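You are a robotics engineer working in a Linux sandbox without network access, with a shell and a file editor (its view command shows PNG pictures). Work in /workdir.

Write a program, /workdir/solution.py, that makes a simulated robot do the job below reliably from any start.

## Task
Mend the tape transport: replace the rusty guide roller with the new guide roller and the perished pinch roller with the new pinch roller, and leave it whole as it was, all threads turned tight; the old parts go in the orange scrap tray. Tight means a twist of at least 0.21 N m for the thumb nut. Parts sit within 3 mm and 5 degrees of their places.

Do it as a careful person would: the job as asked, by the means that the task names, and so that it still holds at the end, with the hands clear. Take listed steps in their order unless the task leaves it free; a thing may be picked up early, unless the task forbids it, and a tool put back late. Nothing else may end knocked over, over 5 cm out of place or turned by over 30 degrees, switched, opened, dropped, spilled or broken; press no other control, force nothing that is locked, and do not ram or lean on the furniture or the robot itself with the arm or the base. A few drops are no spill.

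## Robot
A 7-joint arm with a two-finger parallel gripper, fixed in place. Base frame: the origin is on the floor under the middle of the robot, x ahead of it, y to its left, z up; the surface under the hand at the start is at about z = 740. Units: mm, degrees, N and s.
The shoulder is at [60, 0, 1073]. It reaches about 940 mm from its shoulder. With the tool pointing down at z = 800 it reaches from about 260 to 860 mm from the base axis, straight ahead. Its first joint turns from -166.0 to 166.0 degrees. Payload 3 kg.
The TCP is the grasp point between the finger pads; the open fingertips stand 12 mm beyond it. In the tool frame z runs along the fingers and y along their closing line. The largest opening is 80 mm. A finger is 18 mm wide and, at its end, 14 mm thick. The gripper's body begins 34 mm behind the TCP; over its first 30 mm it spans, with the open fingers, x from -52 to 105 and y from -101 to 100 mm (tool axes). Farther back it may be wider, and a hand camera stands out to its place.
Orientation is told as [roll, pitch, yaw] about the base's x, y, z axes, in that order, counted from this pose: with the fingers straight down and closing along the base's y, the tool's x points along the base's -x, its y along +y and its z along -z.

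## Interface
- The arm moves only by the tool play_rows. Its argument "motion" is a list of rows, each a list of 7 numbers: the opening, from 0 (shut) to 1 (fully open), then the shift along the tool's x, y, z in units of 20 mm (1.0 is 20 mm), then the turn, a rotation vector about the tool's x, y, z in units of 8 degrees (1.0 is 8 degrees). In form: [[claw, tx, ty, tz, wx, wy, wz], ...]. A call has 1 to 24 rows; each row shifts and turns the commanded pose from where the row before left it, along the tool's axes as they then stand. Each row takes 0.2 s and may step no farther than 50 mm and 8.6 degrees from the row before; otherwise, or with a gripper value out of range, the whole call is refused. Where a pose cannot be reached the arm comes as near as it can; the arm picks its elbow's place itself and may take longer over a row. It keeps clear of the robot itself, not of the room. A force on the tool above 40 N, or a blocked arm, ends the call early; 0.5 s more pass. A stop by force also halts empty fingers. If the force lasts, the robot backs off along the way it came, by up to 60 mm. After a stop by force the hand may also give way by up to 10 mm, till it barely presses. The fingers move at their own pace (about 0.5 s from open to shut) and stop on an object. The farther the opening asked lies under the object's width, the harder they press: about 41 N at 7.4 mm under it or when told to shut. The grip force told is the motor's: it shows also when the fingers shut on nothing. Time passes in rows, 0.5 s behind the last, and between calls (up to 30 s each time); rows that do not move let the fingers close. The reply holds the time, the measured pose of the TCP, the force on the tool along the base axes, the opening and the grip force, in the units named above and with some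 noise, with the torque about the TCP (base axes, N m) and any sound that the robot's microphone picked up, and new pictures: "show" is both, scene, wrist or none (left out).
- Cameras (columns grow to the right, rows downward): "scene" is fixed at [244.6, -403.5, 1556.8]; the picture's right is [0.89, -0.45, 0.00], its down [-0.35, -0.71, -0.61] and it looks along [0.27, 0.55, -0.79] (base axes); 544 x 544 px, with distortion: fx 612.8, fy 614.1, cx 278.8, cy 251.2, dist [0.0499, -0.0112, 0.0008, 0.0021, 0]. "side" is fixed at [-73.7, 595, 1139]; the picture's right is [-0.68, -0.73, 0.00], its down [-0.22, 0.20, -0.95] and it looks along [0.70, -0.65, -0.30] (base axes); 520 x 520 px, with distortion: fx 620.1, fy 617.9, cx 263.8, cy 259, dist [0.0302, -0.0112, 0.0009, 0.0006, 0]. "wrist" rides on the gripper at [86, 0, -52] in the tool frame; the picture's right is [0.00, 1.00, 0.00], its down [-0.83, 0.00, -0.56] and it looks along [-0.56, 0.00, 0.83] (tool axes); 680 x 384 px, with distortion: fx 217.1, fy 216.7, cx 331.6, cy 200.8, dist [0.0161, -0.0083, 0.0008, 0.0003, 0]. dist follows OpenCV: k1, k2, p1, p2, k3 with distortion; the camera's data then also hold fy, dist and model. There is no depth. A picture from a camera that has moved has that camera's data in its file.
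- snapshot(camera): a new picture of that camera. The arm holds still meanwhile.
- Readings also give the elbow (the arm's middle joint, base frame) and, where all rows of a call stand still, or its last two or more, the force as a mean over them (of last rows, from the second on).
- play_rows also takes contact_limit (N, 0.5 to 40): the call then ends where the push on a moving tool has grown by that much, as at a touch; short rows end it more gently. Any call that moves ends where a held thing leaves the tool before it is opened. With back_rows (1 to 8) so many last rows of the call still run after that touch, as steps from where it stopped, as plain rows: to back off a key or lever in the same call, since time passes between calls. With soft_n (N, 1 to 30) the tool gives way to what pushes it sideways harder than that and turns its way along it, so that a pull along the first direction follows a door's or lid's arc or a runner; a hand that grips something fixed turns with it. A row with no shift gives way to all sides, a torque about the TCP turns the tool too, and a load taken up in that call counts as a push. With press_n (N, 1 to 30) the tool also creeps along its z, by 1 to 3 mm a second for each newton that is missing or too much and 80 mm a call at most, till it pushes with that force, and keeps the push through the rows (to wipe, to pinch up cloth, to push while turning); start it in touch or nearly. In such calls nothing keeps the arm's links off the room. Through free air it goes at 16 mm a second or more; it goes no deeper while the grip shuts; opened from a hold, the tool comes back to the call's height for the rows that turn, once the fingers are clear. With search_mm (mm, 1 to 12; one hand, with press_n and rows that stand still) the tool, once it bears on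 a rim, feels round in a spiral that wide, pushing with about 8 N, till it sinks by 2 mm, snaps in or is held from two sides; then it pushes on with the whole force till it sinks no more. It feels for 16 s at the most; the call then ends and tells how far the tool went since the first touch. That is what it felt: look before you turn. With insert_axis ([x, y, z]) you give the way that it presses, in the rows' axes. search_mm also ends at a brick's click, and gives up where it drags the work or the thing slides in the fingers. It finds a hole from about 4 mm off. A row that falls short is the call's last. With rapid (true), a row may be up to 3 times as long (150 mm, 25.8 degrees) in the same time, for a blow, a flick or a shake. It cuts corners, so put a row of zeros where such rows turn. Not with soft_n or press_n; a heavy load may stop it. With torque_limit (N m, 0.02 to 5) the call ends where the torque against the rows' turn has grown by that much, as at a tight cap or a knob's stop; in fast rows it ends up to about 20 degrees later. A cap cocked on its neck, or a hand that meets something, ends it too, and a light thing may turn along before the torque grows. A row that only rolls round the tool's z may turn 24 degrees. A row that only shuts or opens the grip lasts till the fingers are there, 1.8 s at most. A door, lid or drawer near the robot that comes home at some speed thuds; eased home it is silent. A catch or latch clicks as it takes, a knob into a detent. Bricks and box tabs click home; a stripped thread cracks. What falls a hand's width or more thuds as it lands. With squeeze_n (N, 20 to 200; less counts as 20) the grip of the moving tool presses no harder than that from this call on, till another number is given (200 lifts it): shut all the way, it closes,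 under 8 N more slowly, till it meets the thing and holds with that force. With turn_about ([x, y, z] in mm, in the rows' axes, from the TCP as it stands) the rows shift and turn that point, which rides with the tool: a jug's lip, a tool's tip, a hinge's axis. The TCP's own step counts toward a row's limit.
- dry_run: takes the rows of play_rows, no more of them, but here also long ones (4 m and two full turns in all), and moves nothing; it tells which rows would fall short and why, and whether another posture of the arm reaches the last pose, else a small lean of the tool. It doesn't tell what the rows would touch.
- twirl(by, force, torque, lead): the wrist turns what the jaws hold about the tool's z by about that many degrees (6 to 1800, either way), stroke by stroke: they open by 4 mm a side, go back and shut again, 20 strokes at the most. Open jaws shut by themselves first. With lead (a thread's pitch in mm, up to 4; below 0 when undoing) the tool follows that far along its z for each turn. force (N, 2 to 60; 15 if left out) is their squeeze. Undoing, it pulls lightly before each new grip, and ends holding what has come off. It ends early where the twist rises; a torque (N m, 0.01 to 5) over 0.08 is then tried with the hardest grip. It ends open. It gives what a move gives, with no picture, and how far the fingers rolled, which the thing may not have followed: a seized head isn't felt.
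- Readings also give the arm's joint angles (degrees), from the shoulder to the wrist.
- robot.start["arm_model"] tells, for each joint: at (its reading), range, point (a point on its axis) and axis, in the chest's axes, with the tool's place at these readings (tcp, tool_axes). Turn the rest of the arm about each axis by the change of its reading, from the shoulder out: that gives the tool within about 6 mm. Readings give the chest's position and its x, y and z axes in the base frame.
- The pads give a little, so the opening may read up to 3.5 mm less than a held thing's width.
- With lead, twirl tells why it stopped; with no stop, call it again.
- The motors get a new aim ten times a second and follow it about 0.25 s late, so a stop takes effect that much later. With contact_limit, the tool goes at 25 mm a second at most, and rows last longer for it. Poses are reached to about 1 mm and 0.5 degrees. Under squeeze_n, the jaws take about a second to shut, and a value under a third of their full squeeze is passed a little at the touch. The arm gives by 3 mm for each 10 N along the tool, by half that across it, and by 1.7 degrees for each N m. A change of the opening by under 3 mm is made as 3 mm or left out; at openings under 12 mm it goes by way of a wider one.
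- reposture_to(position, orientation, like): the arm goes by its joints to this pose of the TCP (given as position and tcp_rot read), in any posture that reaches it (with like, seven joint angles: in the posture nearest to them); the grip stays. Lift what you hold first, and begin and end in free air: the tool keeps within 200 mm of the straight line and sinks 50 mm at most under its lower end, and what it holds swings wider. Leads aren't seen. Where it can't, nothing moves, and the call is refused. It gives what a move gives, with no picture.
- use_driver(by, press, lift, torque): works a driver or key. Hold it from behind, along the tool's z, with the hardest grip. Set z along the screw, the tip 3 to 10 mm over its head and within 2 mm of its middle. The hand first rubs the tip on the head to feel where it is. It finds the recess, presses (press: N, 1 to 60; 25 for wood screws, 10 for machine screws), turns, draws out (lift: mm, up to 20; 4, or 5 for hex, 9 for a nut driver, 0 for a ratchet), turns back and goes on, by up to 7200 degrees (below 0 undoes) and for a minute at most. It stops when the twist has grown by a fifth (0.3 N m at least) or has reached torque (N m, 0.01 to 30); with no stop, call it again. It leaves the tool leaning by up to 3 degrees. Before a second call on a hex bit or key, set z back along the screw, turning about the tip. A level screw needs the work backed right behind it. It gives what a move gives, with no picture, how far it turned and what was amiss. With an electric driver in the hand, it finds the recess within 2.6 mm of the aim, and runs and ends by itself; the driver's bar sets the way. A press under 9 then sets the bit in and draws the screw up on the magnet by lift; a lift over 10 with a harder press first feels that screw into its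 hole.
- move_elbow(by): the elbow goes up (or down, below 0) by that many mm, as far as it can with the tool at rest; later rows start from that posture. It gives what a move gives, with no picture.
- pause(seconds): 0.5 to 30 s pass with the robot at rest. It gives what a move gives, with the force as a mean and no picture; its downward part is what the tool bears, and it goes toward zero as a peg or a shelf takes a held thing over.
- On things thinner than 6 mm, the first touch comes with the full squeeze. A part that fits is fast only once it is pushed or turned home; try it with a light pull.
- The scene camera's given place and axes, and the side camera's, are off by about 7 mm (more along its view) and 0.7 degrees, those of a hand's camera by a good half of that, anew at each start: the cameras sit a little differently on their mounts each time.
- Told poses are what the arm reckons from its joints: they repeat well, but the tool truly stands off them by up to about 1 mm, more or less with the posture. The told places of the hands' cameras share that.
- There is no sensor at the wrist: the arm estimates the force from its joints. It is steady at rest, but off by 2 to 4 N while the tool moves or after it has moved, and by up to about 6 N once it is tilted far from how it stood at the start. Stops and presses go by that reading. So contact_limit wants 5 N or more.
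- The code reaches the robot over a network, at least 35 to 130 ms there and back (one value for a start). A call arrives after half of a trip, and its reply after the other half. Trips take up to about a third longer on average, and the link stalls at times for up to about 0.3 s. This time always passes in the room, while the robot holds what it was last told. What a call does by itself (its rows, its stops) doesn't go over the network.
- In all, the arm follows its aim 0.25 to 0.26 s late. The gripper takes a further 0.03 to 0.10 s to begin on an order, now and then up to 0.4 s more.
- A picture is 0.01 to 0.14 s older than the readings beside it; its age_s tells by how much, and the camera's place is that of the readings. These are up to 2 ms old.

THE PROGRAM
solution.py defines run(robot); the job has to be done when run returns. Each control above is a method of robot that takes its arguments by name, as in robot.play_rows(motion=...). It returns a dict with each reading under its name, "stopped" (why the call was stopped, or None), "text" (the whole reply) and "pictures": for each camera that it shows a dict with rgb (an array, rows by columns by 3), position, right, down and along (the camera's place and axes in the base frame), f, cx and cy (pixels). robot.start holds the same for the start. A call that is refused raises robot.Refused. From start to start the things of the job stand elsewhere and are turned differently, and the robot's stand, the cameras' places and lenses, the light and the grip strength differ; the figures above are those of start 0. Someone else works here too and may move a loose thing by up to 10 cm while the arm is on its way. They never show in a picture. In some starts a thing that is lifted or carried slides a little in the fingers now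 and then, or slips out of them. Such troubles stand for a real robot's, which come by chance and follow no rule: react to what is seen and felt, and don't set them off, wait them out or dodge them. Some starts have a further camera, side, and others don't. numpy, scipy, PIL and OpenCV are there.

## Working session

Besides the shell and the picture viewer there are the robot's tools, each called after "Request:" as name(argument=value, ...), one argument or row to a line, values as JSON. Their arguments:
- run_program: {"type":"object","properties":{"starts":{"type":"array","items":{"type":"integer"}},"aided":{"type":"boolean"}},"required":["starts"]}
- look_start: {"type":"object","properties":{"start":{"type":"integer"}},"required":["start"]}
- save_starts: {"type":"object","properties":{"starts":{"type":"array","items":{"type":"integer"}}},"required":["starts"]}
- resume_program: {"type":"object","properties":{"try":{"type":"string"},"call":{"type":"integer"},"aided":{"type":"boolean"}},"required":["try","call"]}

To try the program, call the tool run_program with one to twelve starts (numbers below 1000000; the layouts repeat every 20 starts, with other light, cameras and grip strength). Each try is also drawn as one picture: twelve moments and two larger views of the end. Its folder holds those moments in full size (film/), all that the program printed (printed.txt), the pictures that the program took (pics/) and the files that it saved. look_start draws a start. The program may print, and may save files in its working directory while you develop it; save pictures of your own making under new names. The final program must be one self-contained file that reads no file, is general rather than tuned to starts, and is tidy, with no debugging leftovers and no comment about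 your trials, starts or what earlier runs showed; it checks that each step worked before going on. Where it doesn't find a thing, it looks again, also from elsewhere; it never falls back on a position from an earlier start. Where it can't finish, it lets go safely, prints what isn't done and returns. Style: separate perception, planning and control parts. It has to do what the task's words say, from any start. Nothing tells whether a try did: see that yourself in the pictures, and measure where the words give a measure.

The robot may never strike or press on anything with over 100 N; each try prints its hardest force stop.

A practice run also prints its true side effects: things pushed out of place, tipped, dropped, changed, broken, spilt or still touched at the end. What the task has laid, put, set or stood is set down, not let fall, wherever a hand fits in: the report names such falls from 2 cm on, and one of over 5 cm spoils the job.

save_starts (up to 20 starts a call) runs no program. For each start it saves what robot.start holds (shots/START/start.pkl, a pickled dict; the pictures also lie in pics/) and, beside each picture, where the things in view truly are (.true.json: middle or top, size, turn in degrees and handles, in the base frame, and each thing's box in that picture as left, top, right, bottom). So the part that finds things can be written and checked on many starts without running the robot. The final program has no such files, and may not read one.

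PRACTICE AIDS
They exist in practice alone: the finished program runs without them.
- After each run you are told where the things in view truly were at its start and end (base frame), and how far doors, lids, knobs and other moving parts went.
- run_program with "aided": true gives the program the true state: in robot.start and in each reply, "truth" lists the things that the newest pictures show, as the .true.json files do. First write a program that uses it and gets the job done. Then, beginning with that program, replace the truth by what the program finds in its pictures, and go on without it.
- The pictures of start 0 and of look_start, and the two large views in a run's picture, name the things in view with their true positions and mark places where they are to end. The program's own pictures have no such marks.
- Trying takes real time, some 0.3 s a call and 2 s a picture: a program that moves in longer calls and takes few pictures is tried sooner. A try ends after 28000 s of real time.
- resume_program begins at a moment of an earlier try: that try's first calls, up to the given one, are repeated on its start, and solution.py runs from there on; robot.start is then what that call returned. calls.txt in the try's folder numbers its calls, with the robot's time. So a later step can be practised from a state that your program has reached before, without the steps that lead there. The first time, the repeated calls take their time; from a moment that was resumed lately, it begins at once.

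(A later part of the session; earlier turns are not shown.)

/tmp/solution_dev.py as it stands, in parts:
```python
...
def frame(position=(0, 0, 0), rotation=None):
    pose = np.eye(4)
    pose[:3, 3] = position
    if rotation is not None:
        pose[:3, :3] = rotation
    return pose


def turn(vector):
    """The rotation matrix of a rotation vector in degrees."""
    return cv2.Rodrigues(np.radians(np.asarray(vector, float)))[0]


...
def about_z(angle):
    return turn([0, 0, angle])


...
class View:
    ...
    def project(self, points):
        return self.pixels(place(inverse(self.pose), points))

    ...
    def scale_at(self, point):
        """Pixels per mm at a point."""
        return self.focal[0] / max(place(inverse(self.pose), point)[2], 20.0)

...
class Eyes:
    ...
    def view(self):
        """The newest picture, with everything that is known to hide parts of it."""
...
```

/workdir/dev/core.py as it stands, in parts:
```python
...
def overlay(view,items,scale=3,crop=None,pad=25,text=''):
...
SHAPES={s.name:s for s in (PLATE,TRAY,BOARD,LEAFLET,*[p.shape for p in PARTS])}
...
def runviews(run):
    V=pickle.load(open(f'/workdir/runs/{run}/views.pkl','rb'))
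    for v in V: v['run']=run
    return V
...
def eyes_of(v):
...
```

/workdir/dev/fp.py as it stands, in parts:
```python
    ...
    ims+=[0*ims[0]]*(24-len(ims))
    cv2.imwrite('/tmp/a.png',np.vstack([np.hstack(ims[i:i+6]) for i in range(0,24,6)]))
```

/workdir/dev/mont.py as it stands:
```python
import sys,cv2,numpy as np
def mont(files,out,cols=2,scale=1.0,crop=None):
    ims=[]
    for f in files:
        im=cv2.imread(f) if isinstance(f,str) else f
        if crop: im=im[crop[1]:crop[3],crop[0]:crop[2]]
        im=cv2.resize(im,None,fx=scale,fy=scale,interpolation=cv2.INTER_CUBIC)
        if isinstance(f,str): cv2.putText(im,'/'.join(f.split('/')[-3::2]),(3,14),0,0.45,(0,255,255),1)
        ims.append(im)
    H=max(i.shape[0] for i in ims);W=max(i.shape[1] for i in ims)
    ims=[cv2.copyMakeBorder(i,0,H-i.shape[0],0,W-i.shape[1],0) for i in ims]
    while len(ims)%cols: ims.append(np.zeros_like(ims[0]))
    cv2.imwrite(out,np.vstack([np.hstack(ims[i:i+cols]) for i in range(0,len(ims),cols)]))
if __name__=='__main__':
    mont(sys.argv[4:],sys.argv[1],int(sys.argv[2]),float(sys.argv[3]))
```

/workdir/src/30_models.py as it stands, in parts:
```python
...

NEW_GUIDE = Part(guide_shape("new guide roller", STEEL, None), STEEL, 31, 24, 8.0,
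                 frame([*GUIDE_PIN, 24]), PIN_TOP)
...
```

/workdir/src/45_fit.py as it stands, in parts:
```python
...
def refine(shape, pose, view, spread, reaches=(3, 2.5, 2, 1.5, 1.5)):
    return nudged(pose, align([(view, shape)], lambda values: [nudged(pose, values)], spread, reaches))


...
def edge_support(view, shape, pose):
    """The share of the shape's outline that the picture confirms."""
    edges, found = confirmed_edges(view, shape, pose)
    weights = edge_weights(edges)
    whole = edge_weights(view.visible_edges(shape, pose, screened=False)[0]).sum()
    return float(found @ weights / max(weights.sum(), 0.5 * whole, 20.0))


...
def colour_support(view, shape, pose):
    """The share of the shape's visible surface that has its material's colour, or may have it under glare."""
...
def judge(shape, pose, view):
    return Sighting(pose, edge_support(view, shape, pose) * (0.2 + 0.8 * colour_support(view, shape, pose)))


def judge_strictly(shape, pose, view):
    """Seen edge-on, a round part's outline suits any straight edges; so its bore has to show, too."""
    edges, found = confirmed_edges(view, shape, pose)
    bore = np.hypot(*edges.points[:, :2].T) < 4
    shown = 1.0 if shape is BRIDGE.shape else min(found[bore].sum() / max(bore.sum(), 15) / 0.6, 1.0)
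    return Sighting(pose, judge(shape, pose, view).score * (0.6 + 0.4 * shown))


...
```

```bash
cd /workdir; grep -m1 -B8 -A12 "RECOVER the arm was stopped" runs/031_start23/log.txt | sed -E "s/^\[(...) *[0-9]*s cpu....\] */\1 /; s/ +/ /g" | cut -c1-260; cat > /tmp/v.py <<'E'
from core import *
def tiles(run,calls,name,tname):
    V=runviews(run); out=[]
    for v in V:
        if v['call'] in calls:
            e=eyes_of(v); t=v['truth'][tname]; c=np.array(t['centre']); view=e.view
            best=max((judge(SHAPES[name],refine(SHAPES[name],frame(c,about_z(y)@turn([90,0,0])),view,(1,1,1,2,2,3)),view) for y in range(0,180,5)),key=lambda s:s.score)
            b=best.pose; p=view.project(c); r=int(38*view.scale_at(c))
            row=[]
            for items in ([],[(SHAPES[name],b)]):
                im=cv2.copyMakeBorder(overlay(view,items,3),600,600,600,600,0); x,y=(p*3).astype(int)+600
                row.append(cv2.resize(im[y-3*r:y+3*r,x-3*r:x+3*r],(220,220)))
            cv2.putText(row[1],f"e{edge_support(view,SHAPES[name],b):.2f} c{colour_support(view,SHAPES[name],b):.2f} s{judge_strictly(SHAPES[name],b,view).score:.2f}",(2,12),0,0.45,(0,255,255),1)
            out.append(np.vstack(row))
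    return out
T=tiles('031_start27',(210,213,216),'new guide roller','guide roller')+tiles('031_start23',(194,196,199),'new guide roller','guide roller')
cv2.imwrite('/tmp/a.png',np.hstack(T))
E
cd dev; PYTHONPATH=.:$PYTHONPATH python /tmp/v.py
```

```text
237 see new guide roller 0.18 [ 408.3 -294.9 755.9] tilt 66 yaw 79.2 err [ -66.7 -475.9 -9.1] true tilt 90 yaw -130.0 REJECTED
238 play 22 [ 555.4 -382.8 890. ] [ 0. 0.2 -34.3] F [ 0.1 -1.3 -0.1] Tz -0.02 w 79.8 
239 play 1 [ 554.5 -383.1 890.8] [ 0.1 0.2 -34.8] F [-0.2 -1.6 -0.1] Tz -0.05 w 79.8 
240 look 50
240 see scrap tray 0.92 [ 470.2 -277.5 740.8] tilt 0 yaw 82.2 err [-0.8 -0.5 -3.2] true tilt None yaw -98.0 
240 see new guide roller 0.30 [ 661.3 -506.4 761.8] tilt 47 yaw 5.0 err [ 186.3 -687.4 -3.2] true tilt 90 yaw -130.0 
240 == inspect new guide roller
241 play 7 [ 578.6 -429.8 844.8] [ 0.2 0. -36.7] F [ 0.5 -1.1 -0.8] Tz -0.17 w 79.8 {'out of reach, approached as far as the arm can': 'row 5 (row 5: joint 1 at its end (1 is at the shoulder); short by 9.0 mm and 0.0 degrees)'}
241 == RECOVER the arm was stopped on its way
241 == look_for new guide roller
241 == inspect new guide roller
242 play 4 [ 578.8 -429.7 845.2] [ 0.3 -0.1 -36.7] F [ 0.6 -1.4 -0.7] Tz -0.17 w 79.8 {'out of reach, approached as far as the arm can': 'row 2 (row 2: joint 1 at its end (1 is at the shoulder); short by 14.0 mm and 0.0 degrees)'}
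242 == RECOVER the arm was stopped on its way
242 == look_for new guide roller
242 == inspect new guide roller
243 play 4 [ 579.7 -428.8 844.1] [ 0.3 -0.1 -36.7] F [ 0.2 -1.4 -0.6] Tz -0.09 w 79.8 {'out of reach, approached as far as the arm can': 'row 2 (row 2: joint 1 at its end (1 is at the shoulder); short by 14.0 mm and 1.0 degrees)'}
243 == RECOVER the arm was stopped on its way
243 == look_for new guide roller
243 == inspect new guide roller
244 play 4 [ 580.8 -429.5 842.9] [ 0.3 -0.1 -36.7] F [ 0. -0.7 -0.8] Tz 0.02 w 79.8 {'out of reach, approached as far as the arm can': 'row 2 (row 2: joint 1 at its end (1 is at the shoulder); short by 14.0 mm and 1.0 degrees)'}
244 == RECOVER the arm was stopped on its way
```

View /tmp/a.png

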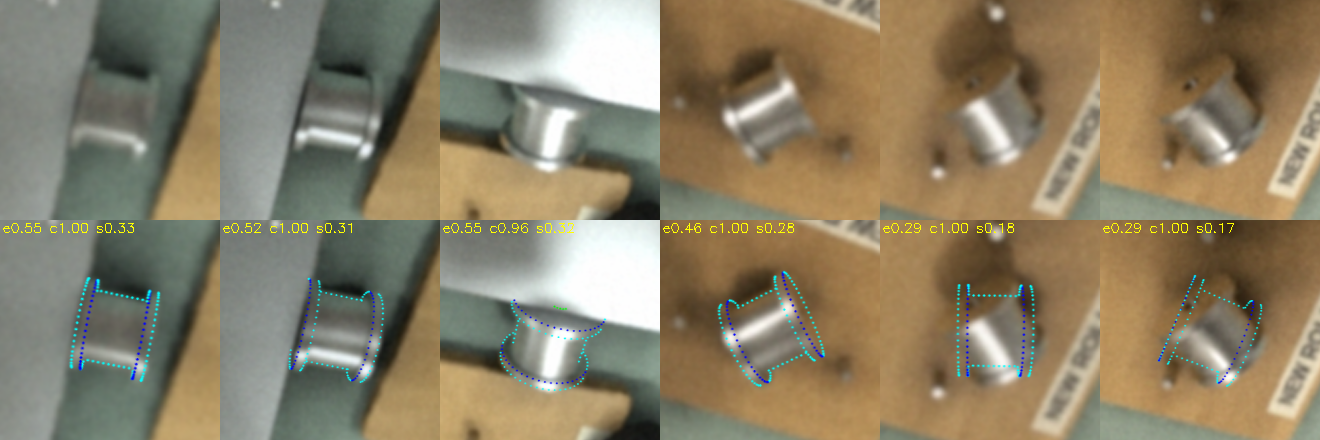

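```bash
cd /workdir; wc -l src/*; cat src/55_eyes.py
```

```text
  127 src/10_geometry.py
  232 src/20_shapes.py
  164 src/30_models.py
  142 src/40_view.py
  137 src/45_fit.py
  251 src/47_find.py
   78 src/50_scene.py
   84 src/55_eyes.py
  314 src/60_plan.py
  139 src/70_arm.py
  416 src/80_job.py
 2084 total


class Eyes:
    """Takes pictures with the hand's camera, and brings the scene up to date with the newest one."""

    def __init__(self, robot, arm):
        self.robot, self.arm = robot, arm
        self.scene = self.correction = self.newest = None

    def take(self, camera, correction=None):
        return View(self.robot.snapshot(camera=camera)["pictures"][camera], correction)

    def look(self):
        self.newest = self.take("wrist", self.correction)

    @property
    def view(self):
        """The newest picture, with everything that is known to hide parts of it."""
        view, arm = self.newest, self.arm
        view.in_front = [(shape, pose, -0.5 if shape in SUPPORTS else 1.5) for shape, pose in self.scene.poses.items()]
        view.in_front.append((finger_shape(arm.opening), view.tool, 1.5))
        if arm.part is not None:
            view.in_front.append((arm.part.shape, view.tool @ arm.held, 1.5))
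        return view

    def believe(self, shape, sighting, least):
        """Note where a thing is, if it was seen clearly enough."""
        if sighting is None or sighting.score < least:
            return False
        self.scene.move(shape, sighting.pose)
        return True

    def check_support(self, shape):
        """Find the plate, the tray or the board; return whether the picture shows it."""
        scene, view, least = self.scene, self.view, FAINT if shape is BOARD else SURE
        if shape in scene.poses and self.believe(shape, track_level_thing(shape, scene.poses[shape], view), least):
            return True
        view.in_front = [(other, *rest) for other, *rest in view.in_front
                         if not any(other is part.shape and scene.is_over(part, shape) for part in PARTS)]
        found = find_plate(scene.plate, view) if shape is PLATE else find_level_thing(shape, view, scene.table)
        return self.believe(shape, found, least)

    def check_part(self, part):
        """Find a part where it is believed to be; return whether the picture shows it there."""
        scene, view = self.scene, self.view
        expected = scene.poses[part.shape]
        sighting = track_part(part, expected, view)
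        sighting = rested(part, sighting, view, scene.floors(sighting.pose[:3, 3], 15))
        if scene.is_on_pin(part):
            pinned = track_on_pin(part, scene.seat(part), view)
            if pinned.score > 0.75 * sighting.score:
                return self.believe(part.shape, pinned, FAINT)
        if part not in scene.lost and np.linalg.norm(difference(sighting.pose, expected)[:3]) < 3:
            return self.believe(part.shape, sighting, FAINT)
        return self.believe(part.shape, judge_strictly(part.shape, sighting.pose, view), SURE)

    def search(self, part, middle, reach, least=SURE):
        """Find a part anywhere within reach of a point; it counts as lost until a second picture bears that out."""
        scene, view = self.scene, self.view
        sighting = find_part(part, view, middle, reach, scene.floors(middle, reach))
        if PLATE in scene.supports_near(middle, 20):
            sighting = clearest([sighting, track_on_pin(part, scene.seat(part), view),
                                 find_part(part, view, scene.plate[:3, 3], 100, scene.plate[2, 3] + np.array(LEDGES))])
        return self.believe(part.shape, sighting, least)

    def check_around(self, point, handled):
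        """Make sure of the things that the hand comes near to at a point; return the supports that are missing."""
        scene = self.scene
        missing = [shape for shape in scene.supports_near(point, 45) if not self.check_support(shape)]
        for part in PARTS:
            pose = scene.poses.get(part.shape)
            if part is handled or pose is None or scene.is_on_pin(part) or flat_distance(pose[:3, 3], point) > 75:
                continue
            if visible_share(self.view, part.shape, pose) > 0.8 and not self.check_part(part):
                scene.lose(part)
                self.search(part, pose[:3, 3], 110)
        return missing

    def check_held(self):
        """Measure how the part sits in the fingers; return whether the picture shows that."""
        sighting = find_held(self.arm.part, self.view, self.arm.held)
        if sighting.score >= FAINT:
            self.arm.held = anchored(sighting.pose, self.arm.gripped)
        return sighting.score >= FAINT
```

```bash
cd /workdir; cat src/80_job.py
```

```text
class Worker:
    """The skills that the job is made of: looking, taking, setting down and fitting."""
    HOVER = 60.0

    def __init__(self, robot):
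        self.arm = Arm(robot)
        self.eyes = Eyes(robot, self.arm)
        self.table = None

    @property
    def scene(self):
        return self.eyes.scene

    # Moving

    def loads(self):
        arm = self.arm
        if arm.part is None:
            return [(EMPTY_HAND, np.eye(4))]
        return [(hand_shape(round(arm.opening)), np.eye(4)), (arm.part.shape, arm.held)]

    def travel(self, goal):
        route = plan_route(self.arm.aim, goal, self.loads(), Obstacles(self.scene))
        self.arm.pass_through(route, 25.0 if self.arm.part else 40.0)
        self.arm.settle(goal)

    def clear_above(self, tool, least):
        """The pose above a tool pose, by at least some height, that can be travelled to."""
        return raised(tool, Obstacles(self.scene).lowest_clear(tool, self.loads(), tool[2, 3] + least) - tool[2, 3])

    def lower_to(self, goal, short, beyond=0.0):
        """Feel down to a pose; the tool may stop short of it, or go beyond it, by the given amounts."""
        above = self.clear_above(goal, 10.0)
        self.travel(above)
        if self.arm.feel(goal[2, 3] + 4 - above[2, 3]):
            self.arm.feel(-4 - beyond, step=1.5)
        if self.arm.pose[2, 3] > goal[2, 3] + short:
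            self.scene.blocked.append(goal)
            raise Mishap("something is in the way")

    def withdraw(self):
        """Feel straight up until the hand and its load are clear."""
        height = self.clear_above(self.arm.aim, 0.0)[2, 3] - self.arm.aim[2, 3]
        return height < 1 or self.arm.feel(height, step=5.0)

    def look_from(self, tool):
        self.travel(self.clear_above(tool, 0.0))
        self.eyes.look()

    # Looking

    def survey(self, plate):
        """Look at the transport from all round, which also tells how the hand's camera sits."""
        self.eyes.scene = Scene(plate)
        self.arm.open(FULL_OPENING)
        self.look_from(viewpoint(plate[:3, 3], 200, 0))
        sighting = find_assembly(self.eyes.view, TABLE)
        if sighting is None or sighting.score < FAINT:
            return False
        self.eyes.scene = Scene(level(sighting.pose))
        views = [self.eyes.view]
        for yaw in (-70, 10, 90, 165):
            self.look_from(viewpoint(place(self.scene.plate, [0, -27, 0]), 104, yaw))
            views.append(self.eyes.view)
        for view in views:
            view.in_front = [(finger_shape(self.arm.opening), view.tool, 5.0)]
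        correction, sighting = calibrate(views, self.scene.plate, self.arm.opening)
        if sighting.score < SURE:
            return False
        self.eyes.scene, self.eyes.correction = Scene(sighting.pose), correction
        return True

    def find_transport(self):
        """Find the transport in the first pictures, or else in new ones from other places."""
        robot = self.arm.robot
        views = [View(picture) for picture in robot.start["pictures"].values()]
        for lookout in sweep_poses(self.arm.aim):
            best = clearest(find_assembly(view, TABLE) for view in views)
            if best and best.score >= FAINT and self.survey(level(best.pose)):
                return
            risen = raised(self.arm.aim, lookout[2, 3] - self.arm.aim[2, 3])
            self.arm.pass_through(sweep(risen, lookout, 40.0), 40.0)
            views = [self.eyes.take(camera) for camera in robot.start["pictures"]]
        raise Stuck("the tape transport wasn't found")

    def take_stock(self):
        """Map the bare table, and find the tray, the board and the new rollers."""
        self.look_from(viewpoint(place(self.scene.plate, [0, -90, 0]), 180, 130))
        self.table = BareTable(self.scene.plate, self.eyes.view)
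        self.table.add(self.eyes.view)
        self.look_from(viewpoint(self.scene.plate[:3, 3], 200, 0))
        self.table.add(self.eyes.view)
        if not self.eyes.check_support(TRAY):
            self.look_for_support(TRAY)
        if not self.eyes.check_support(BOARD):
            self.look_for_support(BOARD)
        board = self.scene.poses[BOARD][:3, 3]
        self.look_from(viewpoint(board, 150, 0))
        self.eyes.check_support(BOARD)
        self.table.add(self.eyes.view)
        for part in (NEW_PINCH, NEW_GUIDE):
            self.scene.lost[part] = board
            self.eyes.search(part, board, 150)

    def look_for_support(self, shape):
        for _, tool in search_poses(self.scene.poses.get(shape, self.scene.plate)[:3, 3], self.scene):
            self.look_from(raised(tool, 40))
            if self.eyes.check_support(shape):
                return
        raise Stuck(f"the {shape.name} wasn't found")

    def look_for(self, part):
        """Search for a part from several places, and make sure of it from close by."""
        if part.shape in self.scene.poses and self.inspect(part):
            return
        for middle, tool in search_poses(self.scene.lost[part], self.scene):
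            self.look_from(tool)
            self.eyes.check_around(middle, part)
            if self.eyes.search(part, middle, 160, FAINT) and self.inspect(part):
                return
        raise Stuck(f"the {part.name} wasn't found")

    def check_around(self, point, part, needed):
        if needed in self.eyes.check_around(point, part):
            self.look_for_support(needed)
            raise Mishap(f"the {needed.name} had to be looked for")

    def recheck(self, part):
        """Bring a part and what is round it up to date with the newest picture."""
        self.check_around(self.scene.poses[part.shape][:3, 3], part, PLATE if self.scene.is_on_pin(part) else None)
        if not self.eyes.check_part(part):
            return False
        self.scene.lost.pop(part, None)
        return True

    def inspect(self, part):
        """Look at a part from close by, from a second side if need be; return whether it is there."""
        self.arm.open(FULL_OPENING)
        for yaw in looking_yaws(self.arm.aim):
            self.look_from(viewpoint(self.scene.poses[part.shape][:3, 3], self.HOVER + 5, yaw))
            if self.recheck(part):
                return True
        self.scene.lose(part)
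        return False

    # Taking

    def aim_at(self, part):
        """Hover over a part until a picture bears out the plan for taking it; return that plan."""
        self.arm.open(FULL_OPENING)
        before = None
        for _ in range(8):
            grasp, opening = plan_grasp(part, self.scene, self.arm.aim, self.arm.reaches)
            if grasp is not None:
                if before is not None and flat_distance(grasp[:3, 3], before[:3, 3]) < 10:
                    return grasp, opening
                self.look_from(raised(grasp, self.HOVER))
            elif before is not None:
                self.drag(part)
            if not ((grasp is not None and self.recheck(part)) or self.inspect(part)):
                raise Mishap(f"the {part.name} isn't where it was")
            before = self.arm.aim
        raise Mishap(f"the {part.name} isn't yet where it can be taken")

    def drag(self, part):
        """Draw a loose part a little way out of a tight spot, with the shut fingers on top of it."""
        press, step = plan_dragging(part, self.scene, self.table, self.arm.aim, self.arm.reaches)
        if press is None or self.scene.is_on_pin(part):
            raise Mishap(f"the hand doesn't fit round the {part.name}")
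        self.arm.shut()
        self.lower_to(press, short=6.0, beyond=8.0)
        self.arm.rub(step)
        self.scene.move(part.shape, shifted(self.scene.poses[part.shape], step))
        self.withdraw()

    def grip(self, part):
        self.arm.shut()
        if not 5 < self.arm.opening < part.width + 2:
            raise Mishap(f"the fingers missed the {part.name}")
        self.arm.hold(part, squared(part, inverse(self.arm.pose) @ self.scene.poses.pop(part.shape)))

    def release(self):
        part = self.arm.part
        self.scene.move(part.shape, upright(part, self.arm.pose @ self.arm.held))
        self.arm.open(opening_for(part))

    def pick_up(self, part):
        grasp, opening = self.aim_at(part)
        self.arm.open(opening)
        self.lower_to(grasp, short=2.5)
        if part is NUT and self.scene.is_on_pin(NUT):
            self.unscrew()
        else:
            self.grip(part)
        bottom = self.arm.aim[2, 3]
        if not (self.arm.feel(4.5, step=1.5) and self.withdraw()):
            self.arm.feel(bottom - self.arm.aim[2, 3])
            self.release()
            raise Mishap(f"the {part.name} didn't come free")
        self.eyes.look()
        self.eyes.check_held()

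    # Setting down

    def set_down(self, part, plan, support=None):
        """Stand the held part where a plan says, having looked at the place."""
        before = None
        for _ in range(4):
            tool = plan()
            if tool is None:
                raise Mishap(f"there is no room for the {part.name}")
            if before is not None and flat_distance(tool[:3, 3], before[:3, 3]) < 20:
                break
            self.look_from(raised(tool, 35))
            self.eyes.check_held()
            self.check_around((tool @ self.arm.held)[:3, 3], part, support)
            before = tool
        self.lower_to(tool, short=6.0, beyond=1.5)
        self.release()
        self.withdraw()

    def set_aside(self, part):
        arm = self.arm
        self.set_down(part, lambda: plan_setting_aside(part, arm.held, self.scene, self.table, arm.aim, arm.reaches))

    def scrap(self, part):
        arm = self.arm
        self.set_down(part, lambda: plan_scrapping(part, arm.held, self.scene, arm.aim, arm.reaches), TRAY)

    # Fitting

    def line_up(self, part, height):
        """Bring the held part to a height over its seat, as the pictures show both."""
        arm = self.arm
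        for _ in range(4):
            self.eyes.look()
            if not (self.eyes.check_held() and self.eyes.check_support(PLATE)):
                raise Mishap(f"the {part.name} and its pin weren't seen together")
            goal = raised(seating_pose(part, arm.held, self.scene, yaw_of(arm.aim)), height)
            error = difference(self.eyes.view.tool, goal)
            if np.linalg.norm(error[:2]) < 0.7 and abs(error[2]) < 3 and np.linalg.norm(error[3:]) < 0.7:
                return
            if np.linalg.norm(error[:2]) > 6:
                self.travel(goal)
            else:
                arm.home_in(goal, self.eyes.view.tool)

    def rise_over_seat(self, part):
        return (self.arm.pose @ self.arm.held)[2, 3] - self.scene.seat(part)[2, 3]

    def fit(self, part):
        """Slide the held part down its pin; screw it down if it is the nut."""
        arm = self.arm
        if skew_of(part, arm.held) > MOST_SKEW:
            return self.set_aside(part)
        yaws = [bearing(self.scene.plate[:3, 3]) + STROKE_START + STROKE] if part is NUT else range(0, 360, 10)
        tool = plan_seating(part, arm.held, self.scene, arm.aim, arm.reaches, yaws)
        if tool is None:
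            return self.set_aside(part)
        clearance = part.pin_top - part.seat[2, 3] + part.height / 2 + 6
        self.travel(self.clear_above(tool, clearance))
        self.line_up(part, clearance)
        if not self.slide_on(part):
            self.scene.blocked.append(tool)
            raise Mishap(f"the {part.name} didn't slide down its pin")
        if part is NUT:
            self.screw_down()
        else:
            self.release()
        self.withdraw()

    def slide_on(self, part):
        """Lower the lined-up part over its pin; return whether it went as far as it can."""
        rest, play, beyond = (NUT_RISE, 1.5, 6.0) if part is NUT else (0.0, 2.5, 1.5)
        self.arm.feel(rest - beyond - self.rise_over_seat(part), step=3.0)
        if self.rise_over_seat(part) > rest + 0.6 * play:
            self.arm.feel_round()
        return self.rise_over_seat(part) <= rest + play

    # The thumb nut

    def surround_nut(self, yaw, rise):
        """Turn the open hand round the nut to a yaw, counted from its bearing, ready to grip it.

        The nut's rise over its seat follows from the turns better than from the hand's readings.
        """
        nut = raised(self.scene.poses[NUT.shape], np.clip(rise, 0, NUT_RISE) - self.scene.off_seat(NUT)[1])
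        self.scene.move(NUT.shape, nut)
        angle = bearing(nut[:3, 3]) + yaw - wound_yaw(self.arm.aim)
        if abs(angle) > 3 and not self.arm.roll(angle, 0.0, torque_limit=0.45):
            raise Mishap("the hand was stopped while turning round the nut")
        self.arm.settle(tool_pose(nut[:3, 3] + NUT.grip_height * UP, yaw_of(self.arm.aim)))

    def unscrew(self):
        """Undo the nut stroke by stroke; end holding it."""
        self.scene.tightened = False
        start = np.clip(self.scene.off_seat(NUT)[1], 1.0, NUT_RISE) - 1.0
        for rise in np.arange(start, NUT_RISE + 1.2, STROKE_LEAD):
            if self.arm.part:
                self.release()
            self.surround_nut(STROKE_START, rise)
            self.grip(NUT)
            if not self.arm.roll(STROKE, STROKE_LEAD):
                self.release()
                raise Mishap("the nut didn't turn")

    def screw_down(self):
        """Run the held nut down its thread until it bears, then tighten it."""
        rise = NUT_RISE
        while not self.scene.tightened:
            if rise < -4:
                raise Mishap("the nut doesn't draw tight")
            if not self.arm.part:
                self.surround_nut(STROKE_START + STROKE, rise)
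                self.grip(NUT)
            start = wound_yaw(self.arm.aim)
            free = self.arm.roll(-STROKE, -STROKE_LEAD, torque_limit=1.6 * TIGHT)
            self.release()
            rise -= PITCH * max(start - wound_yaw(self.arm.aim), 90) / 360
            if rise < (-1.0 if free else 2.0):
                self.scene.tightened = self.tighten(rise)

    def tighten(self, rise):
        """Turn the nut on in small steps; return whether the twist rose well beyond tight.

        The torque reading has an offset, so the same steps are first made with open fingers.
        """
        self.surround_nut(STROKE_START + 0.8 * STROKE, rise)
        offset = np.mean([self.arm.twist_on() for _ in range(5)])
        self.grip(NUT)
        twists, tight = [], False
        while len(twists) < (12 if tight else 20):
            twists.append(self.arm.twist_on() - offset)
            tight = any(np.mean(pair) > 1.35 * TIGHT for pair in zip(twists, twists[1:-2]))
        self.release()
        return tight

    # Whole steps

    def recover(self, mishap):
        """Get the hand clear after a mishap, and forget the place of a part that was dropped."""
        arm = self.arm
        if isinstance(mishap, Dropped):
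            self.scene.lost[arm.part] = (arm.pose @ arm.held)[:3, 3]
            arm.open(opening_for(arm.part))
        elif arm.part is None and arm.opening < 25:
            arm.open(25.0)
        self.withdraw()

    def carry_out(self, step):
        """Deliver a step's part, as often as it takes, until a picture shows that it has arrived."""
        part, mishap = step.part, None
        self.scene.blocked.clear()
        for _ in range(ATTEMPTS):
            try:
                if mishap:
                    self.recover(mishap)
                mishap = None
                if self.arm.part is None:
                    if part in self.scene.lost:
                        self.look_for(part)
                    if step.arrived(self.scene, part):
                        if self.inspect(part) and step.arrived(self.scene, part):
                            return
                        continue
                    self.pick_up(part)
                step.deliver(self, part)
            except Mishap as error:
                print(f"Trying again: {error}.")
                mishap = error
        raise Stuck(f"the {part.name} couldn't be brought to its place")

    def stand_clear(self):
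        """Put down whatever is still held, and lift the open hand clear of everything."""
        arm = self.arm
        with suppress(Stuck, Mishap, arm.robot.Refused):
            if arm.part:
                self.withdraw()
                self.set_aside(arm.part)
        with suppress(Mishap, arm.robot.Refused):
            if arm.part:
                arm.feel(-120.0)
        with suppress(arm.robot.Refused):
            arm.open(max(arm.opening, opening_for(arm.part) if arm.part else 0))
            arm.feel(max(TABLE + 220 - arm.aim[2, 3], 10.0), step=5.0)


Step = namedtuple("Step", "words part deliver arrived")
STEPS = (
    Step("take off the thumb nut", NUT, Worker.set_aside, Scene.is_set_aside),
    Step("take off the bridge", BRIDGE, Worker.set_aside, Scene.is_set_aside),
    Step("scrap the rusty guide roller", OLD_GUIDE, Worker.scrap, Scene.leaves_room),
    Step("fit the new guide roller", NEW_GUIDE, Worker.fit, Scene.is_seated),
    Step("scrap the perished pinch roller", OLD_PINCH, Worker.scrap, Scene.is_scrapped),
    Step("fit the new pinch roller", NEW_PINCH, Worker.fit, Scene.is_seated),
    Step("put the bridge back", BRIDGE, Worker.fit, Scene.is_seated),
    Step("screw the thumb nut tight", NUT, Worker.fit, Scene.is_tight),
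    Step("make sure that the rusty guide roller is in the tray", OLD_GUIDE, Worker.scrap, Scene.is_scrapped),
    Step("make sure that the perished pinch roller is in the tray", OLD_PINCH, Worker.scrap, Scene.is_scrapped),
)


def run(robot):
    worker, waiting = Worker(robot), list(STEPS)
    try:
        worker.find_transport()
        worker.take_stock()
        while waiting:
            worker.carry_out(waiting[0])
            waiting.pop(0)
        print("The tape transport is mended.")
    except (Stuck, Mishap, robot.Refused) as error:
        print(f"Stopped: {error}. Not done: {'; '.join(step.words for step in waiting)}.")
    worker.stand_clear()
```

```bash
cd /workdir; cat src/47_find.py src/45_fit.py
```

```text
FREE = (6, 6, 6, 12, 12, 12)        # how freely a loose part is fitted: mm, then degrees
LEVEL = (6, 6, 1, 0, 0, 3)          # the same for a thing that stands on the table
SURE = 0.45                         # the least score of a sighting that is believed
FAINT = 0.3                         # the same where something else speaks for it, too


def coloured_blobs(view, material, height, least, most):
    """The middles of patches of a colour whose area, in square mm at that height, is in a range."""
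    mask = cv2.morphologyEx(is_made_of(view.colours, material).astype(np.uint8), cv2.MORPH_OPEN, np.ones((3, 3)))
    count, labels = cv2.connectedComponents(cv2.dilate(mask, np.ones((5, 5))))
    middles = []
    for label in range(1, count):
        pixels = np.argwhere((labels == label) & (mask > 0))[:, ::-1].astype(float)
        points = view.cast(pixels, height)
        if len(pixels) >= 25 and not np.isnan(points).any():
            middle = points.mean(0)
            if least <= len(pixels) / view.scale_at(middle) ** 2 <= most:
                middles.append(view.project(middle))
    return middles


def likely_cells(view, part, middle, reach):
    """Pixels, some 20 mm apart, round which the picture has both the part's colour and edges."""
    cells = middle + lattice((reach, reach, 0), 20.0)
    cells = cells[(np.linalg.norm(cells - middle, axis=1) <= reach + 10) & view.shows(cells, 8)]
    cells = cells[~view.hides(cells + 30 * UP, part.shape)]
    around = view.project(cells[:, None] + lattice((14, 14, 0), 2.0))
    share = is_made_of(sample(view.colours, around), part.material).mean(1)
    edges = sample(view.edge_maps.max(0), around).mean(1)
    return list(view.project(cells[(share > 0.15) & (edges > 0.12)]))


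def rough_sightings(shape, view, pixels, stances, reach):
    """The best shift near each of some pixels, for each stance given as (rotation, height)."""
    guesses = []
    for pixel in pixels:
        for rotation, height in stances:
            position = view.cast(pixel, height)[0]
            if not np.isnan(position).any():
                shifts = lattice((reach, reach, 0), max(1.8 / view.scale_at(position), reach / 10))
                guesses.append(best_shift(view, shape, frame(position, rotation), shifts))
    return guesses


def is_plausible(shape, pose, view):
    """Whether a part there would be borne but not sunk in, mostly in sight, and not in line with another part."""
    others = [(other, at) for other, at, _ in view.in_front if other is not shape]
    points, sight = place(pose, shape.hull), unit(pose[:3, 3] - view.eye)
    gaps = np.min([other.distance(place(inverse(at), points)) for other, at in others]
                  + [points[:, 2] - TABLE + 4], axis=0)
    in_line = any(np.linalg.norm(np.cross(at[:3, 3] - view.eye, sight)) < 9
                  for other, at in others if any(other is part.shape for part in PARTS))
    return gaps.min() < 12 and (gaps < -1.8).mean() < 0.05 and not in_line and visible_share(view, shape, pose) > 0.55


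def find_assembly(view, table):
    """Look for the whole transport by its red bridge."""
    guesses = []
    for pixel in coloured_blobs(view, RED, table + PLATE_HEIGHT + 45, 300, 4000):
        bridge = view.cast(pixel, table + PLATE_HEIGHT + 45)[0]
        shifts = lattice((36, 36, 0), max(3.0, 2.0 / view.scale_at(bridge)))
        for yaw in range(0, 360, 4):
            pose = frame(bridge, about_z(yaw)) @ frame([-POST[0], -POST[1], -45])
            guesses.append(best_shift(view, ASSEMBLY, pose, shifts))
    return best_of(ASSEMBLY, guesses, view, (8, 8, 8, 1, 1, 3), 6)


def track_level_thing(shape, pose, view, reach=6.0):
    """Fit a thing that stands on the table near the pose at which it was last seen."""
    guess = best_shift(view, shape, pose, lattice((reach, reach, 0), 1.0), screened=True)
    return judge(shape, refine(shape, guess.pose, view, LEVEL), view)


def find_plate(pose, view):
    """Look for the plate, whatever is on it, in a wide area round a former pose."""
    shifts = lattice((130, 130, 0), 3.0)
    guesses = [best_shift(view, PLATE, nudged(pose, np.r_[0, 0, 0, 0, 0, yaw]), shifts) for yaw in range(-45, 46, 3)]
    return best_of(PLATE, guesses, view, LEVEL, 5)


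def find_level_thing(shape, view, table):
    """Look for the tray or the board anywhere in the picture."""
    half = shape.bounds[1][2] / 2
    pixels = [view.project(view.cast(pixel, table + half)[0] - half * UP)
              for pixel in coloured_blobs(view, shape.solids[0].material, table + half, 3000, 40000)]
    stances = [(about_z(yaw), table) for yaw in range(0, 180, 5)]
    return best_of(shape, rough_sightings(shape, view, pixels, stances, 30), view, LEVEL, 4)


def resting_stances(part, floors):
    """Ways in which a part may stand, lean or lie on floors of the given heights."""
    if part.round:
        tilts = (25, 55) if part.reversible else (30, 65, 100, 145)
        turns = [(tilt, yaw) for tilt in tilts for yaw in range(0, 360, 45)] + [(0, 0)]
        turns += [(90, yaw) for yaw in range(0, 180, 12)] if part.reversible else [(180, 0)]
    else:
        turns = [(tilt, yaw) for tilt in (0, 90) for yaw in range(0, 180, 5)]
    rotations = [about_z(yaw) @ turn([tilt, 0, 0]) for tilt, yaw in turns]
    return [(rotation, floor - part.shape.underside(frame(rotation=rotation)))
            for floor in floors for rotation in rotations]


def polished(part, sighting, view):
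    """Try fits from other tilts near a sighting, and keep the best."""
    pose = upright(part, sighting.pose)
    starts = [level(pose)] + ([] if part.reversible else [pose @ frame([0, 0, 5], turn([180, 0, 0]))])
    starts += [nudged(pose, np.r_[0, 0, 0, 14 * heading(way)]) for way in range(0, 360, 90)]
    shifts = lattice((3, 3, 3), 1.0)
    fits = [refine(part.shape, best_shift(view, part.shape, start, shifts, screened=True).pose, view, FREE)
            for start in starts]
    best = clearest([sighting] + [judge(part.shape, fit, view) for fit in fits])
    return best._replace(pose=upright(part, best.pose))


def track_part(part, pose, view):
    """Fit a part near the pose at which it is expected."""
    guess = best_shift(view, part.shape, pose, lattice((7, 7, 3), 1.0), screened=True)
    return polished(part, judge(part.shape, refine(part.shape, guess.pose, view, FREE), view), view)


def track_on_pin(part, seat, view):
    """Fit a part on its pin, at whatever height."""
    rises = np.arange(-1.0, part.pin_top - part.seat[2, 3] + part.height / 2, 0.5)
    guess = best_shift(view, part.shape, seat, np.outer(rises, UP), screened=True)
    spread = (0.7, 0.7, 3, 0.5, 0.5, 1)
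    return clearest(judge(part.shape, refine(part.shape, start, view, spread), view) for start in (seat, guess.pose))


def rested(part, sighting, view, floors):
    """The sighting laid flat on one of some floors, if the picture allows that."""
    pose = sighting.pose
    top = max((side * pose[:3, k] for k in ((2,) if part.round else (1, 2)) for side in (-1, 1)),
              key=lambda axis: axis[2])
    flat = frame(pose[:3, 3], turn_onto(top, UP) @ pose[:3, :3])
    gap = min((floor - part.shape.underside(flat) for floor in floors), key=abs)
    if angle_between(top, UP) > 14 or abs(gap) > 7:
        return sighting
    sight = pose[:3, 3] - view.eye
    flat = refine(part.shape, shifted(flat, sight * gap / sight[2]), view, (3, 3, 0.1, 0, 0, 3))
    flat = judge(part.shape, flat, view)
    return flat if flat.score > 0.88 * sighting.score else sighting


def find_part(part, view, middle, reach, floors):
    """Look for a loose part, however it lies, within reach of a point."""
    if part.round:
        pixels = likely_cells(view, part, np.array([*middle[:2], floors[0] + part.height / 2]), reach)
    else:
        pixels = [pixel for pixel in coloured_blobs(view, part.material, floors[0], 300, 8000)
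                  if flat_distance(view.cast(pixel, floors[0])[0], middle) < reach + 60]
    guesses = rough_sightings(part.shape, view, pixels, resting_stances(part, floors), 11 if part.round else 30)
    best = best_of(part.shape, guesses, view, FREE, 21, is_plausible, judge_strictly)
    return best and judge_strictly(part.shape, polished(part, best, view).pose, view)


def squared(part, held):
    """A pose in the tool's frame, centred between the pads and turned as their faces would leave it."""
    closing = np.array([0.0, 1.0, 0.0])
    if part.round:
        normal = unit(closing - (closing @ held[:3, 2]) * held[:3, 2])
    else:
        normal = max((side * held[:3, k] for k in (1, 2) for side in (-1, 1)), key=lambda axis: axis @ closing)
    return frame(held[:3, 3] * [1, 0, 1], turn_onto(normal, closing) @ held[:3, :3])


def find_held(part, view, expected):
    """How a part sits in the fingers, in the tool's frame."""
    view = view.relative_to(view.tool)
    shifts = lattice((9, 0, 9), 0.75)
    guesses = [best_shift(view, part.shape, nudged(squared(part, expected), np.r_[0, 0, 0, 0, pitch, 0]),
                          shifts, screened=True) for pitch in (0, -4, 4, -9, 9, -16, 16, -25, 25, -36, 36)]
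    return best_of(part.shape, guesses, view, (3, 0.7, 3, 3, 6, 2), 4)


def anchored(seen, gripped):
    """A picture tells a held part's distance poorly; unless it has slid, the grip tells that better."""
    sight = unit(seen[:3, 3] - CAMERA_MOUNT[:3, 3])
    change = seen[:3, 3] - gripped[:3, 3]
    depth = change @ sight
    stayed = np.linalg.norm(change - depth * sight) < 1.0 and abs(depth) < 2.5
    return shifted(seen, -(0.6 if stayed else 0.1) * depth * sight)


def calibrate(views, plate, opening):
    """From pictures of the transport: how the hand's camera is off its told place, and the plate's pose."""
    def seen_at(view, pose, values):
        return view.told @ inverse(nudged(np.eye(4), values[:6])) @ inverse(view.told) @ pose

    def plate_at(values):
        return nudged(plate, np.r_[values[6:9], 0, 0, values[9]])

    fits = [refine(ASSEMBLY, best_shift(view, ASSEMBLY, plate, lattice((18, 18, 18), 1.8), screened=True).pose,
                   view, (5, 5, 5, 1, 1, 1), (4, 3, 2, 2, 1.5)) for view in views]
    corners = lattice((80, 80, 0), 80.0)
    spread = np.array([5, 5, 5, 0.5, 0.5, 0.5, 20, 20, 10, 5])

    def mismatch(values):
        return np.concatenate([(place(seen_at(view, plate_at(values), values), corners) - place(fit, corners)).ravel()
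                               for view, fit in zip(views, fits)] + [values / spread])

    rough = least_squares(mismatch, np.zeros(10), loss="soft_l1").x
    bare = [copy(view) for view in views]
    for view in bare:
        view.in_front = []
    pads = pad_shape(opening)
    # Only the pads tell a camera that sits lower on the hand from a plate that lies higher.
    lower = np.r_[CAMERA_MOUNT[2, :3], 0, 0, 0, 0, 0, -1, 0]
    rough = max((rough + drop * lower for drop in np.arange(-16, 16, 0.6)),
                key=lambda values: sum(edge_support(view, pads, seen_at(view, view.tool, values)) for view in bare))
    pairs = [(view, ASSEMBLY) for view in views] + [(view, pads) for view in bare]

    def poses_for(change):
        values = rough + change
        return ([seen_at(view, plate_at(values), values) for view in views]
                + [seen_at(view, view.tool, values) for view in views])

    change = align(pairs, poses_for, spread, (4, 3, 2, 2, 1.5, 1.5))
    support = [edge_support(view, shape, pose) for (view, shape), pose in zip(pairs, poses_for(change))]
    score = min(min(support[:len(views)]), np.mean(support[len(views):]))
    return nudged(np.eye(4), (rough + change)[:6]), Sighting(plate_at(rough + change), score)


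class BareTable:
    """A map of where the table top has been seen to be bare."""
    STEP, REACH = 5.0, 450.0

    def __init__(self, plate, view):
        span = np.arange(-self.REACH, self.REACH + 1, self.STEP)
        grid = np.stack(np.meshgrid(span, span, [-PLATE_HEIGHT], indexing="ij"), -1)[:, :, 0]
        self.plate, self.cells = plate, place(plate, grid)
        beyond = np.maximum(np.abs(grid[..., 0]) - 120, np.abs(grid[..., 1]) - 75)
        around = self.cells[(beyond > 15) & (beyond < 60) & view.shows(self.cells)]
        self.colour = np.median(sample(view.colours, view.project(around)), axis=0)
        self.bare = np.zeros(grid.shape[:2], bool)
        self.rooms = np.zeros(grid.shape[:2])

    def add(self, view):
        alike = (np.abs(sample(view.colours, view.project(self.cells)) - self.colour) < (0.6, 0.07, 0.09)).all(-1)
        self.bare |= alike & view.shows(self.cells) & (np.linalg.norm(self.cells - view.eye, axis=-1) < 520)
        even = cv2.medianBlur(self.bare.astype(np.uint8), 3)
        self.rooms = self.STEP * cv2.distanceTransform(np.pad(even, 1), cv2.DIST_L2, 5)[1:-1, 1:-1]

    def room(self, points):
        """How far points are from anything that isn't bare table."""
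        index = np.rint((place(inverse(self.plate), points)[:, :2] + self.REACH) / self.STEP).astype(int)
        return self.rooms[tuple(np.clip(index, 0, len(self.rooms) - 1).T)]

    def spots(self, room):
        return self.cells[::3, ::3][self.rooms[::3, ::3] >= room]


Sighting = namedtuple("Sighting", "pose score")


def clearest(sightings):
    """The best of some sightings, which may be None."""
    return max(filter(None, sightings), key=lambda one: one.score, default=None)


def align(pairs, poses_for, spread, reaches):
    """Find the values at which shapes lie on the edges in their pictures.

    pairs holds (view, shape); poses_for(values) gives a pose for each pair; spread tells how far
    each value is expected to be from zero; reaches are the search widths of the rounds in pixels.
    """
    spread = np.maximum(spread, 1e-4)
    values = np.zeros(len(spread))
    for reach in reaches:
        matches = []
        for (view, shape), pose in zip(pairs, poses_for(values)):
            edges, at, normals = view.visible_edges(shape, pose)
            offsets, contrast = view.find_edges(at, normals, edges.cue, reach)
            matches.append((view, edges.points, at + offsets[:, None] * normals,
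                            normals * (contrast / np.hypot(contrast, 8.0))[:, None]))

        def misses(trial):
            return np.concatenate([((view.project(place(pose, points)) - found) * normals).sum(1)
                                   for (view, points, found, normals), pose
                                   in zip(matches, poses_for(trial))])

        miss = misses(values)
        slopes = np.stack([(misses(values + step) - miss) / 0.01 for step in 0.01 * np.eye(len(values))], 1)
        change = np.zeros(len(values))
        for tolerance in (0.6 * reach, 0.4 * reach, 0.3 * reach):
            weights = 1 / (1 + ((miss + slopes @ change) / tolerance) ** 2) ** 2
            change = -np.linalg.solve(slopes.T @ (slopes * weights[:, None]) + np.diag(spread ** -2),
                                      slopes.T @ (weights * miss) + values / spread ** 2)
        values = values + change
    return values


def refine(shape, pose, view, spread, reaches=(3, 2.5, 2, 1.5, 1.5)):
    return nudged(pose, align([(view, shape)], lambda values: [nudged(pose, values)], spread, reaches))


def is_made_of(colours, material):
    low, high = np.array(material, np.float32).T
    return ((colours >= low) & (colours <= high)).all(-1)


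def edge_weights(edges):
    return np.where(edges.cue == CREASE, 0.3, 1.0)


def confirmed_edges(view, shape, pose):
    """The shape's edge samples in sight, and how well the picture confirms each, from 0 to 1."""
    edges, at, normals = view.visible_edges(shape, pose)
    offsets, contrast = view.find_edges(at, normals, edges.cue, 2.0)
    return edges, contrast ** 2 / (contrast ** 2 + 25) * np.exp(-0.5 * (offsets / 0.8) ** 2)


def edge_support(view, shape, pose):
    """The share of the shape's outline that the picture confirms."""
    edges, found = confirmed_edges(view, shape, pose)
    weights = edge_weights(edges)
    whole = edge_weights(view.visible_edges(shape, pose, screened=False)[0]).sum()
    return float(found @ weights / max(weights.sum(), 0.5 * whole, 20.0))


def visible_share(view, shape, pose):
    """How much of the outline that faces the camera is in the picture and not behind something."""
    eye = place(inverse(pose), view.eye)
    return len(view.visible_edges(shape, pose)[1]) / max(shape.edges(eye).facing.sum(), 1)


def colour_support(view, shape, pose):
    """The share of the shape's visible surface that has its material's colour, or may have it under glare."""
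    right = [np.ones(1)]
    for material, points in shape.patches(place(inverse(pose), view.eye)):
        points = place(pose, points)
        points = points[view.shows(points) & ~view.hides(points, shape)]
        colours = sample(view.colours, view.project(points))
        washed_out = is_made_of(colours * [1, 1.6, 1.6], material) | is_made_of(colours * [1, 2.6, 2.6], material)
        glare = 0.8 * washed_out * (colours[:, 0] > 4.6) + 0.7 * (colours[:, 0] > 5.4)
        right.append(np.minimum(is_made_of(colours, material) + glare, 1))
    return float(np.concatenate(right).mean())


def judge(shape, pose, view):
    return Sighting(pose, edge_support(view, shape, pose) * (0.2 + 0.8 * colour_support(view, shape, pose)))


def judge_strictly(shape, pose, view):
    """Seen edge-on, a round part's outline suits any straight edges; so its bore has to show, too."""
    edges, found = confirmed_edges(view, shape, pose)
    bore = np.hypot(*edges.points[:, :2].T) < 4
    shown = 1.0 if shape is BRIDGE.shape else min(found[bore].sum() / max(bore.sum(), 15) / 0.6, 1.0)
    return Sighting(pose, judge(shape, pose, view).score * (0.6 + 0.4 * shown))


def best_shift(view, shape, pose, shifts, screened=False):
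    """Try the shape at many shifts from a pose; return the one that suits the edges best."""
    edges, _, normals = view.visible_edges(shape, pose, screened)
    if len(normals) < 12:
        return Sighting(pose, 0.0)
    some = slice(None, None, 1 + len(normals) // 250)
    points, normals = place(pose, edges.points[some]), normals[some]
    weights = edge_weights(edges)[some]
    direction = np.rint(np.arctan2(normals[:, 1], normals[:, 0]) / np.pi * DIRECTIONS).astype(int) % DIRECTIONS
    pixels = np.rint(view.project(points + shifts[:, None])).astype(int)
    x, y = np.moveaxis(np.clip(pixels, 0, view.size - 1), -1, 0)
    scores = (view.edge_maps[direction, y, x] * view.contains(pixels, 1)) @ weights / weights.sum()
    return Sighting(shifted(pose, shifts[scores.argmax()]), float(scores.max()))


def lattice(reaches, step):
    """Shifts up to the given reaches along x, y and z."""
    spans = [step * np.arange(-int(reach / step), int(reach / step) + 1) for reach in reaches]
    return np.stack(np.meshgrid(*spans), -1).reshape(-1, 3)


def best_of(shape, guesses, view, spread, count, admits=lambda shape, pose, view: True, rate=judge):
    """Refine the most promising of some rough sightings; return the best one, if any."""
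    tried, best = [], None
    for guess in sorted(guesses, key=lambda one: -one.score):
        if sum(flat_distance(guess.pose[:3, 3], pose[:3, 3]) < 15 for pose in tried) >= max(4, count // 3):
            continue
        if not admits(shape, guess.pose, view):
            continue
        tried.append(guess.pose)
        sighting = rate(shape, refine(shape, guess.pose, view, spread), view)
        if (best is None or sighting.score > best.score) and admits(shape, sighting.pose, view):
            best = sighting
        if len(tried) == count:
            break
    return best
```

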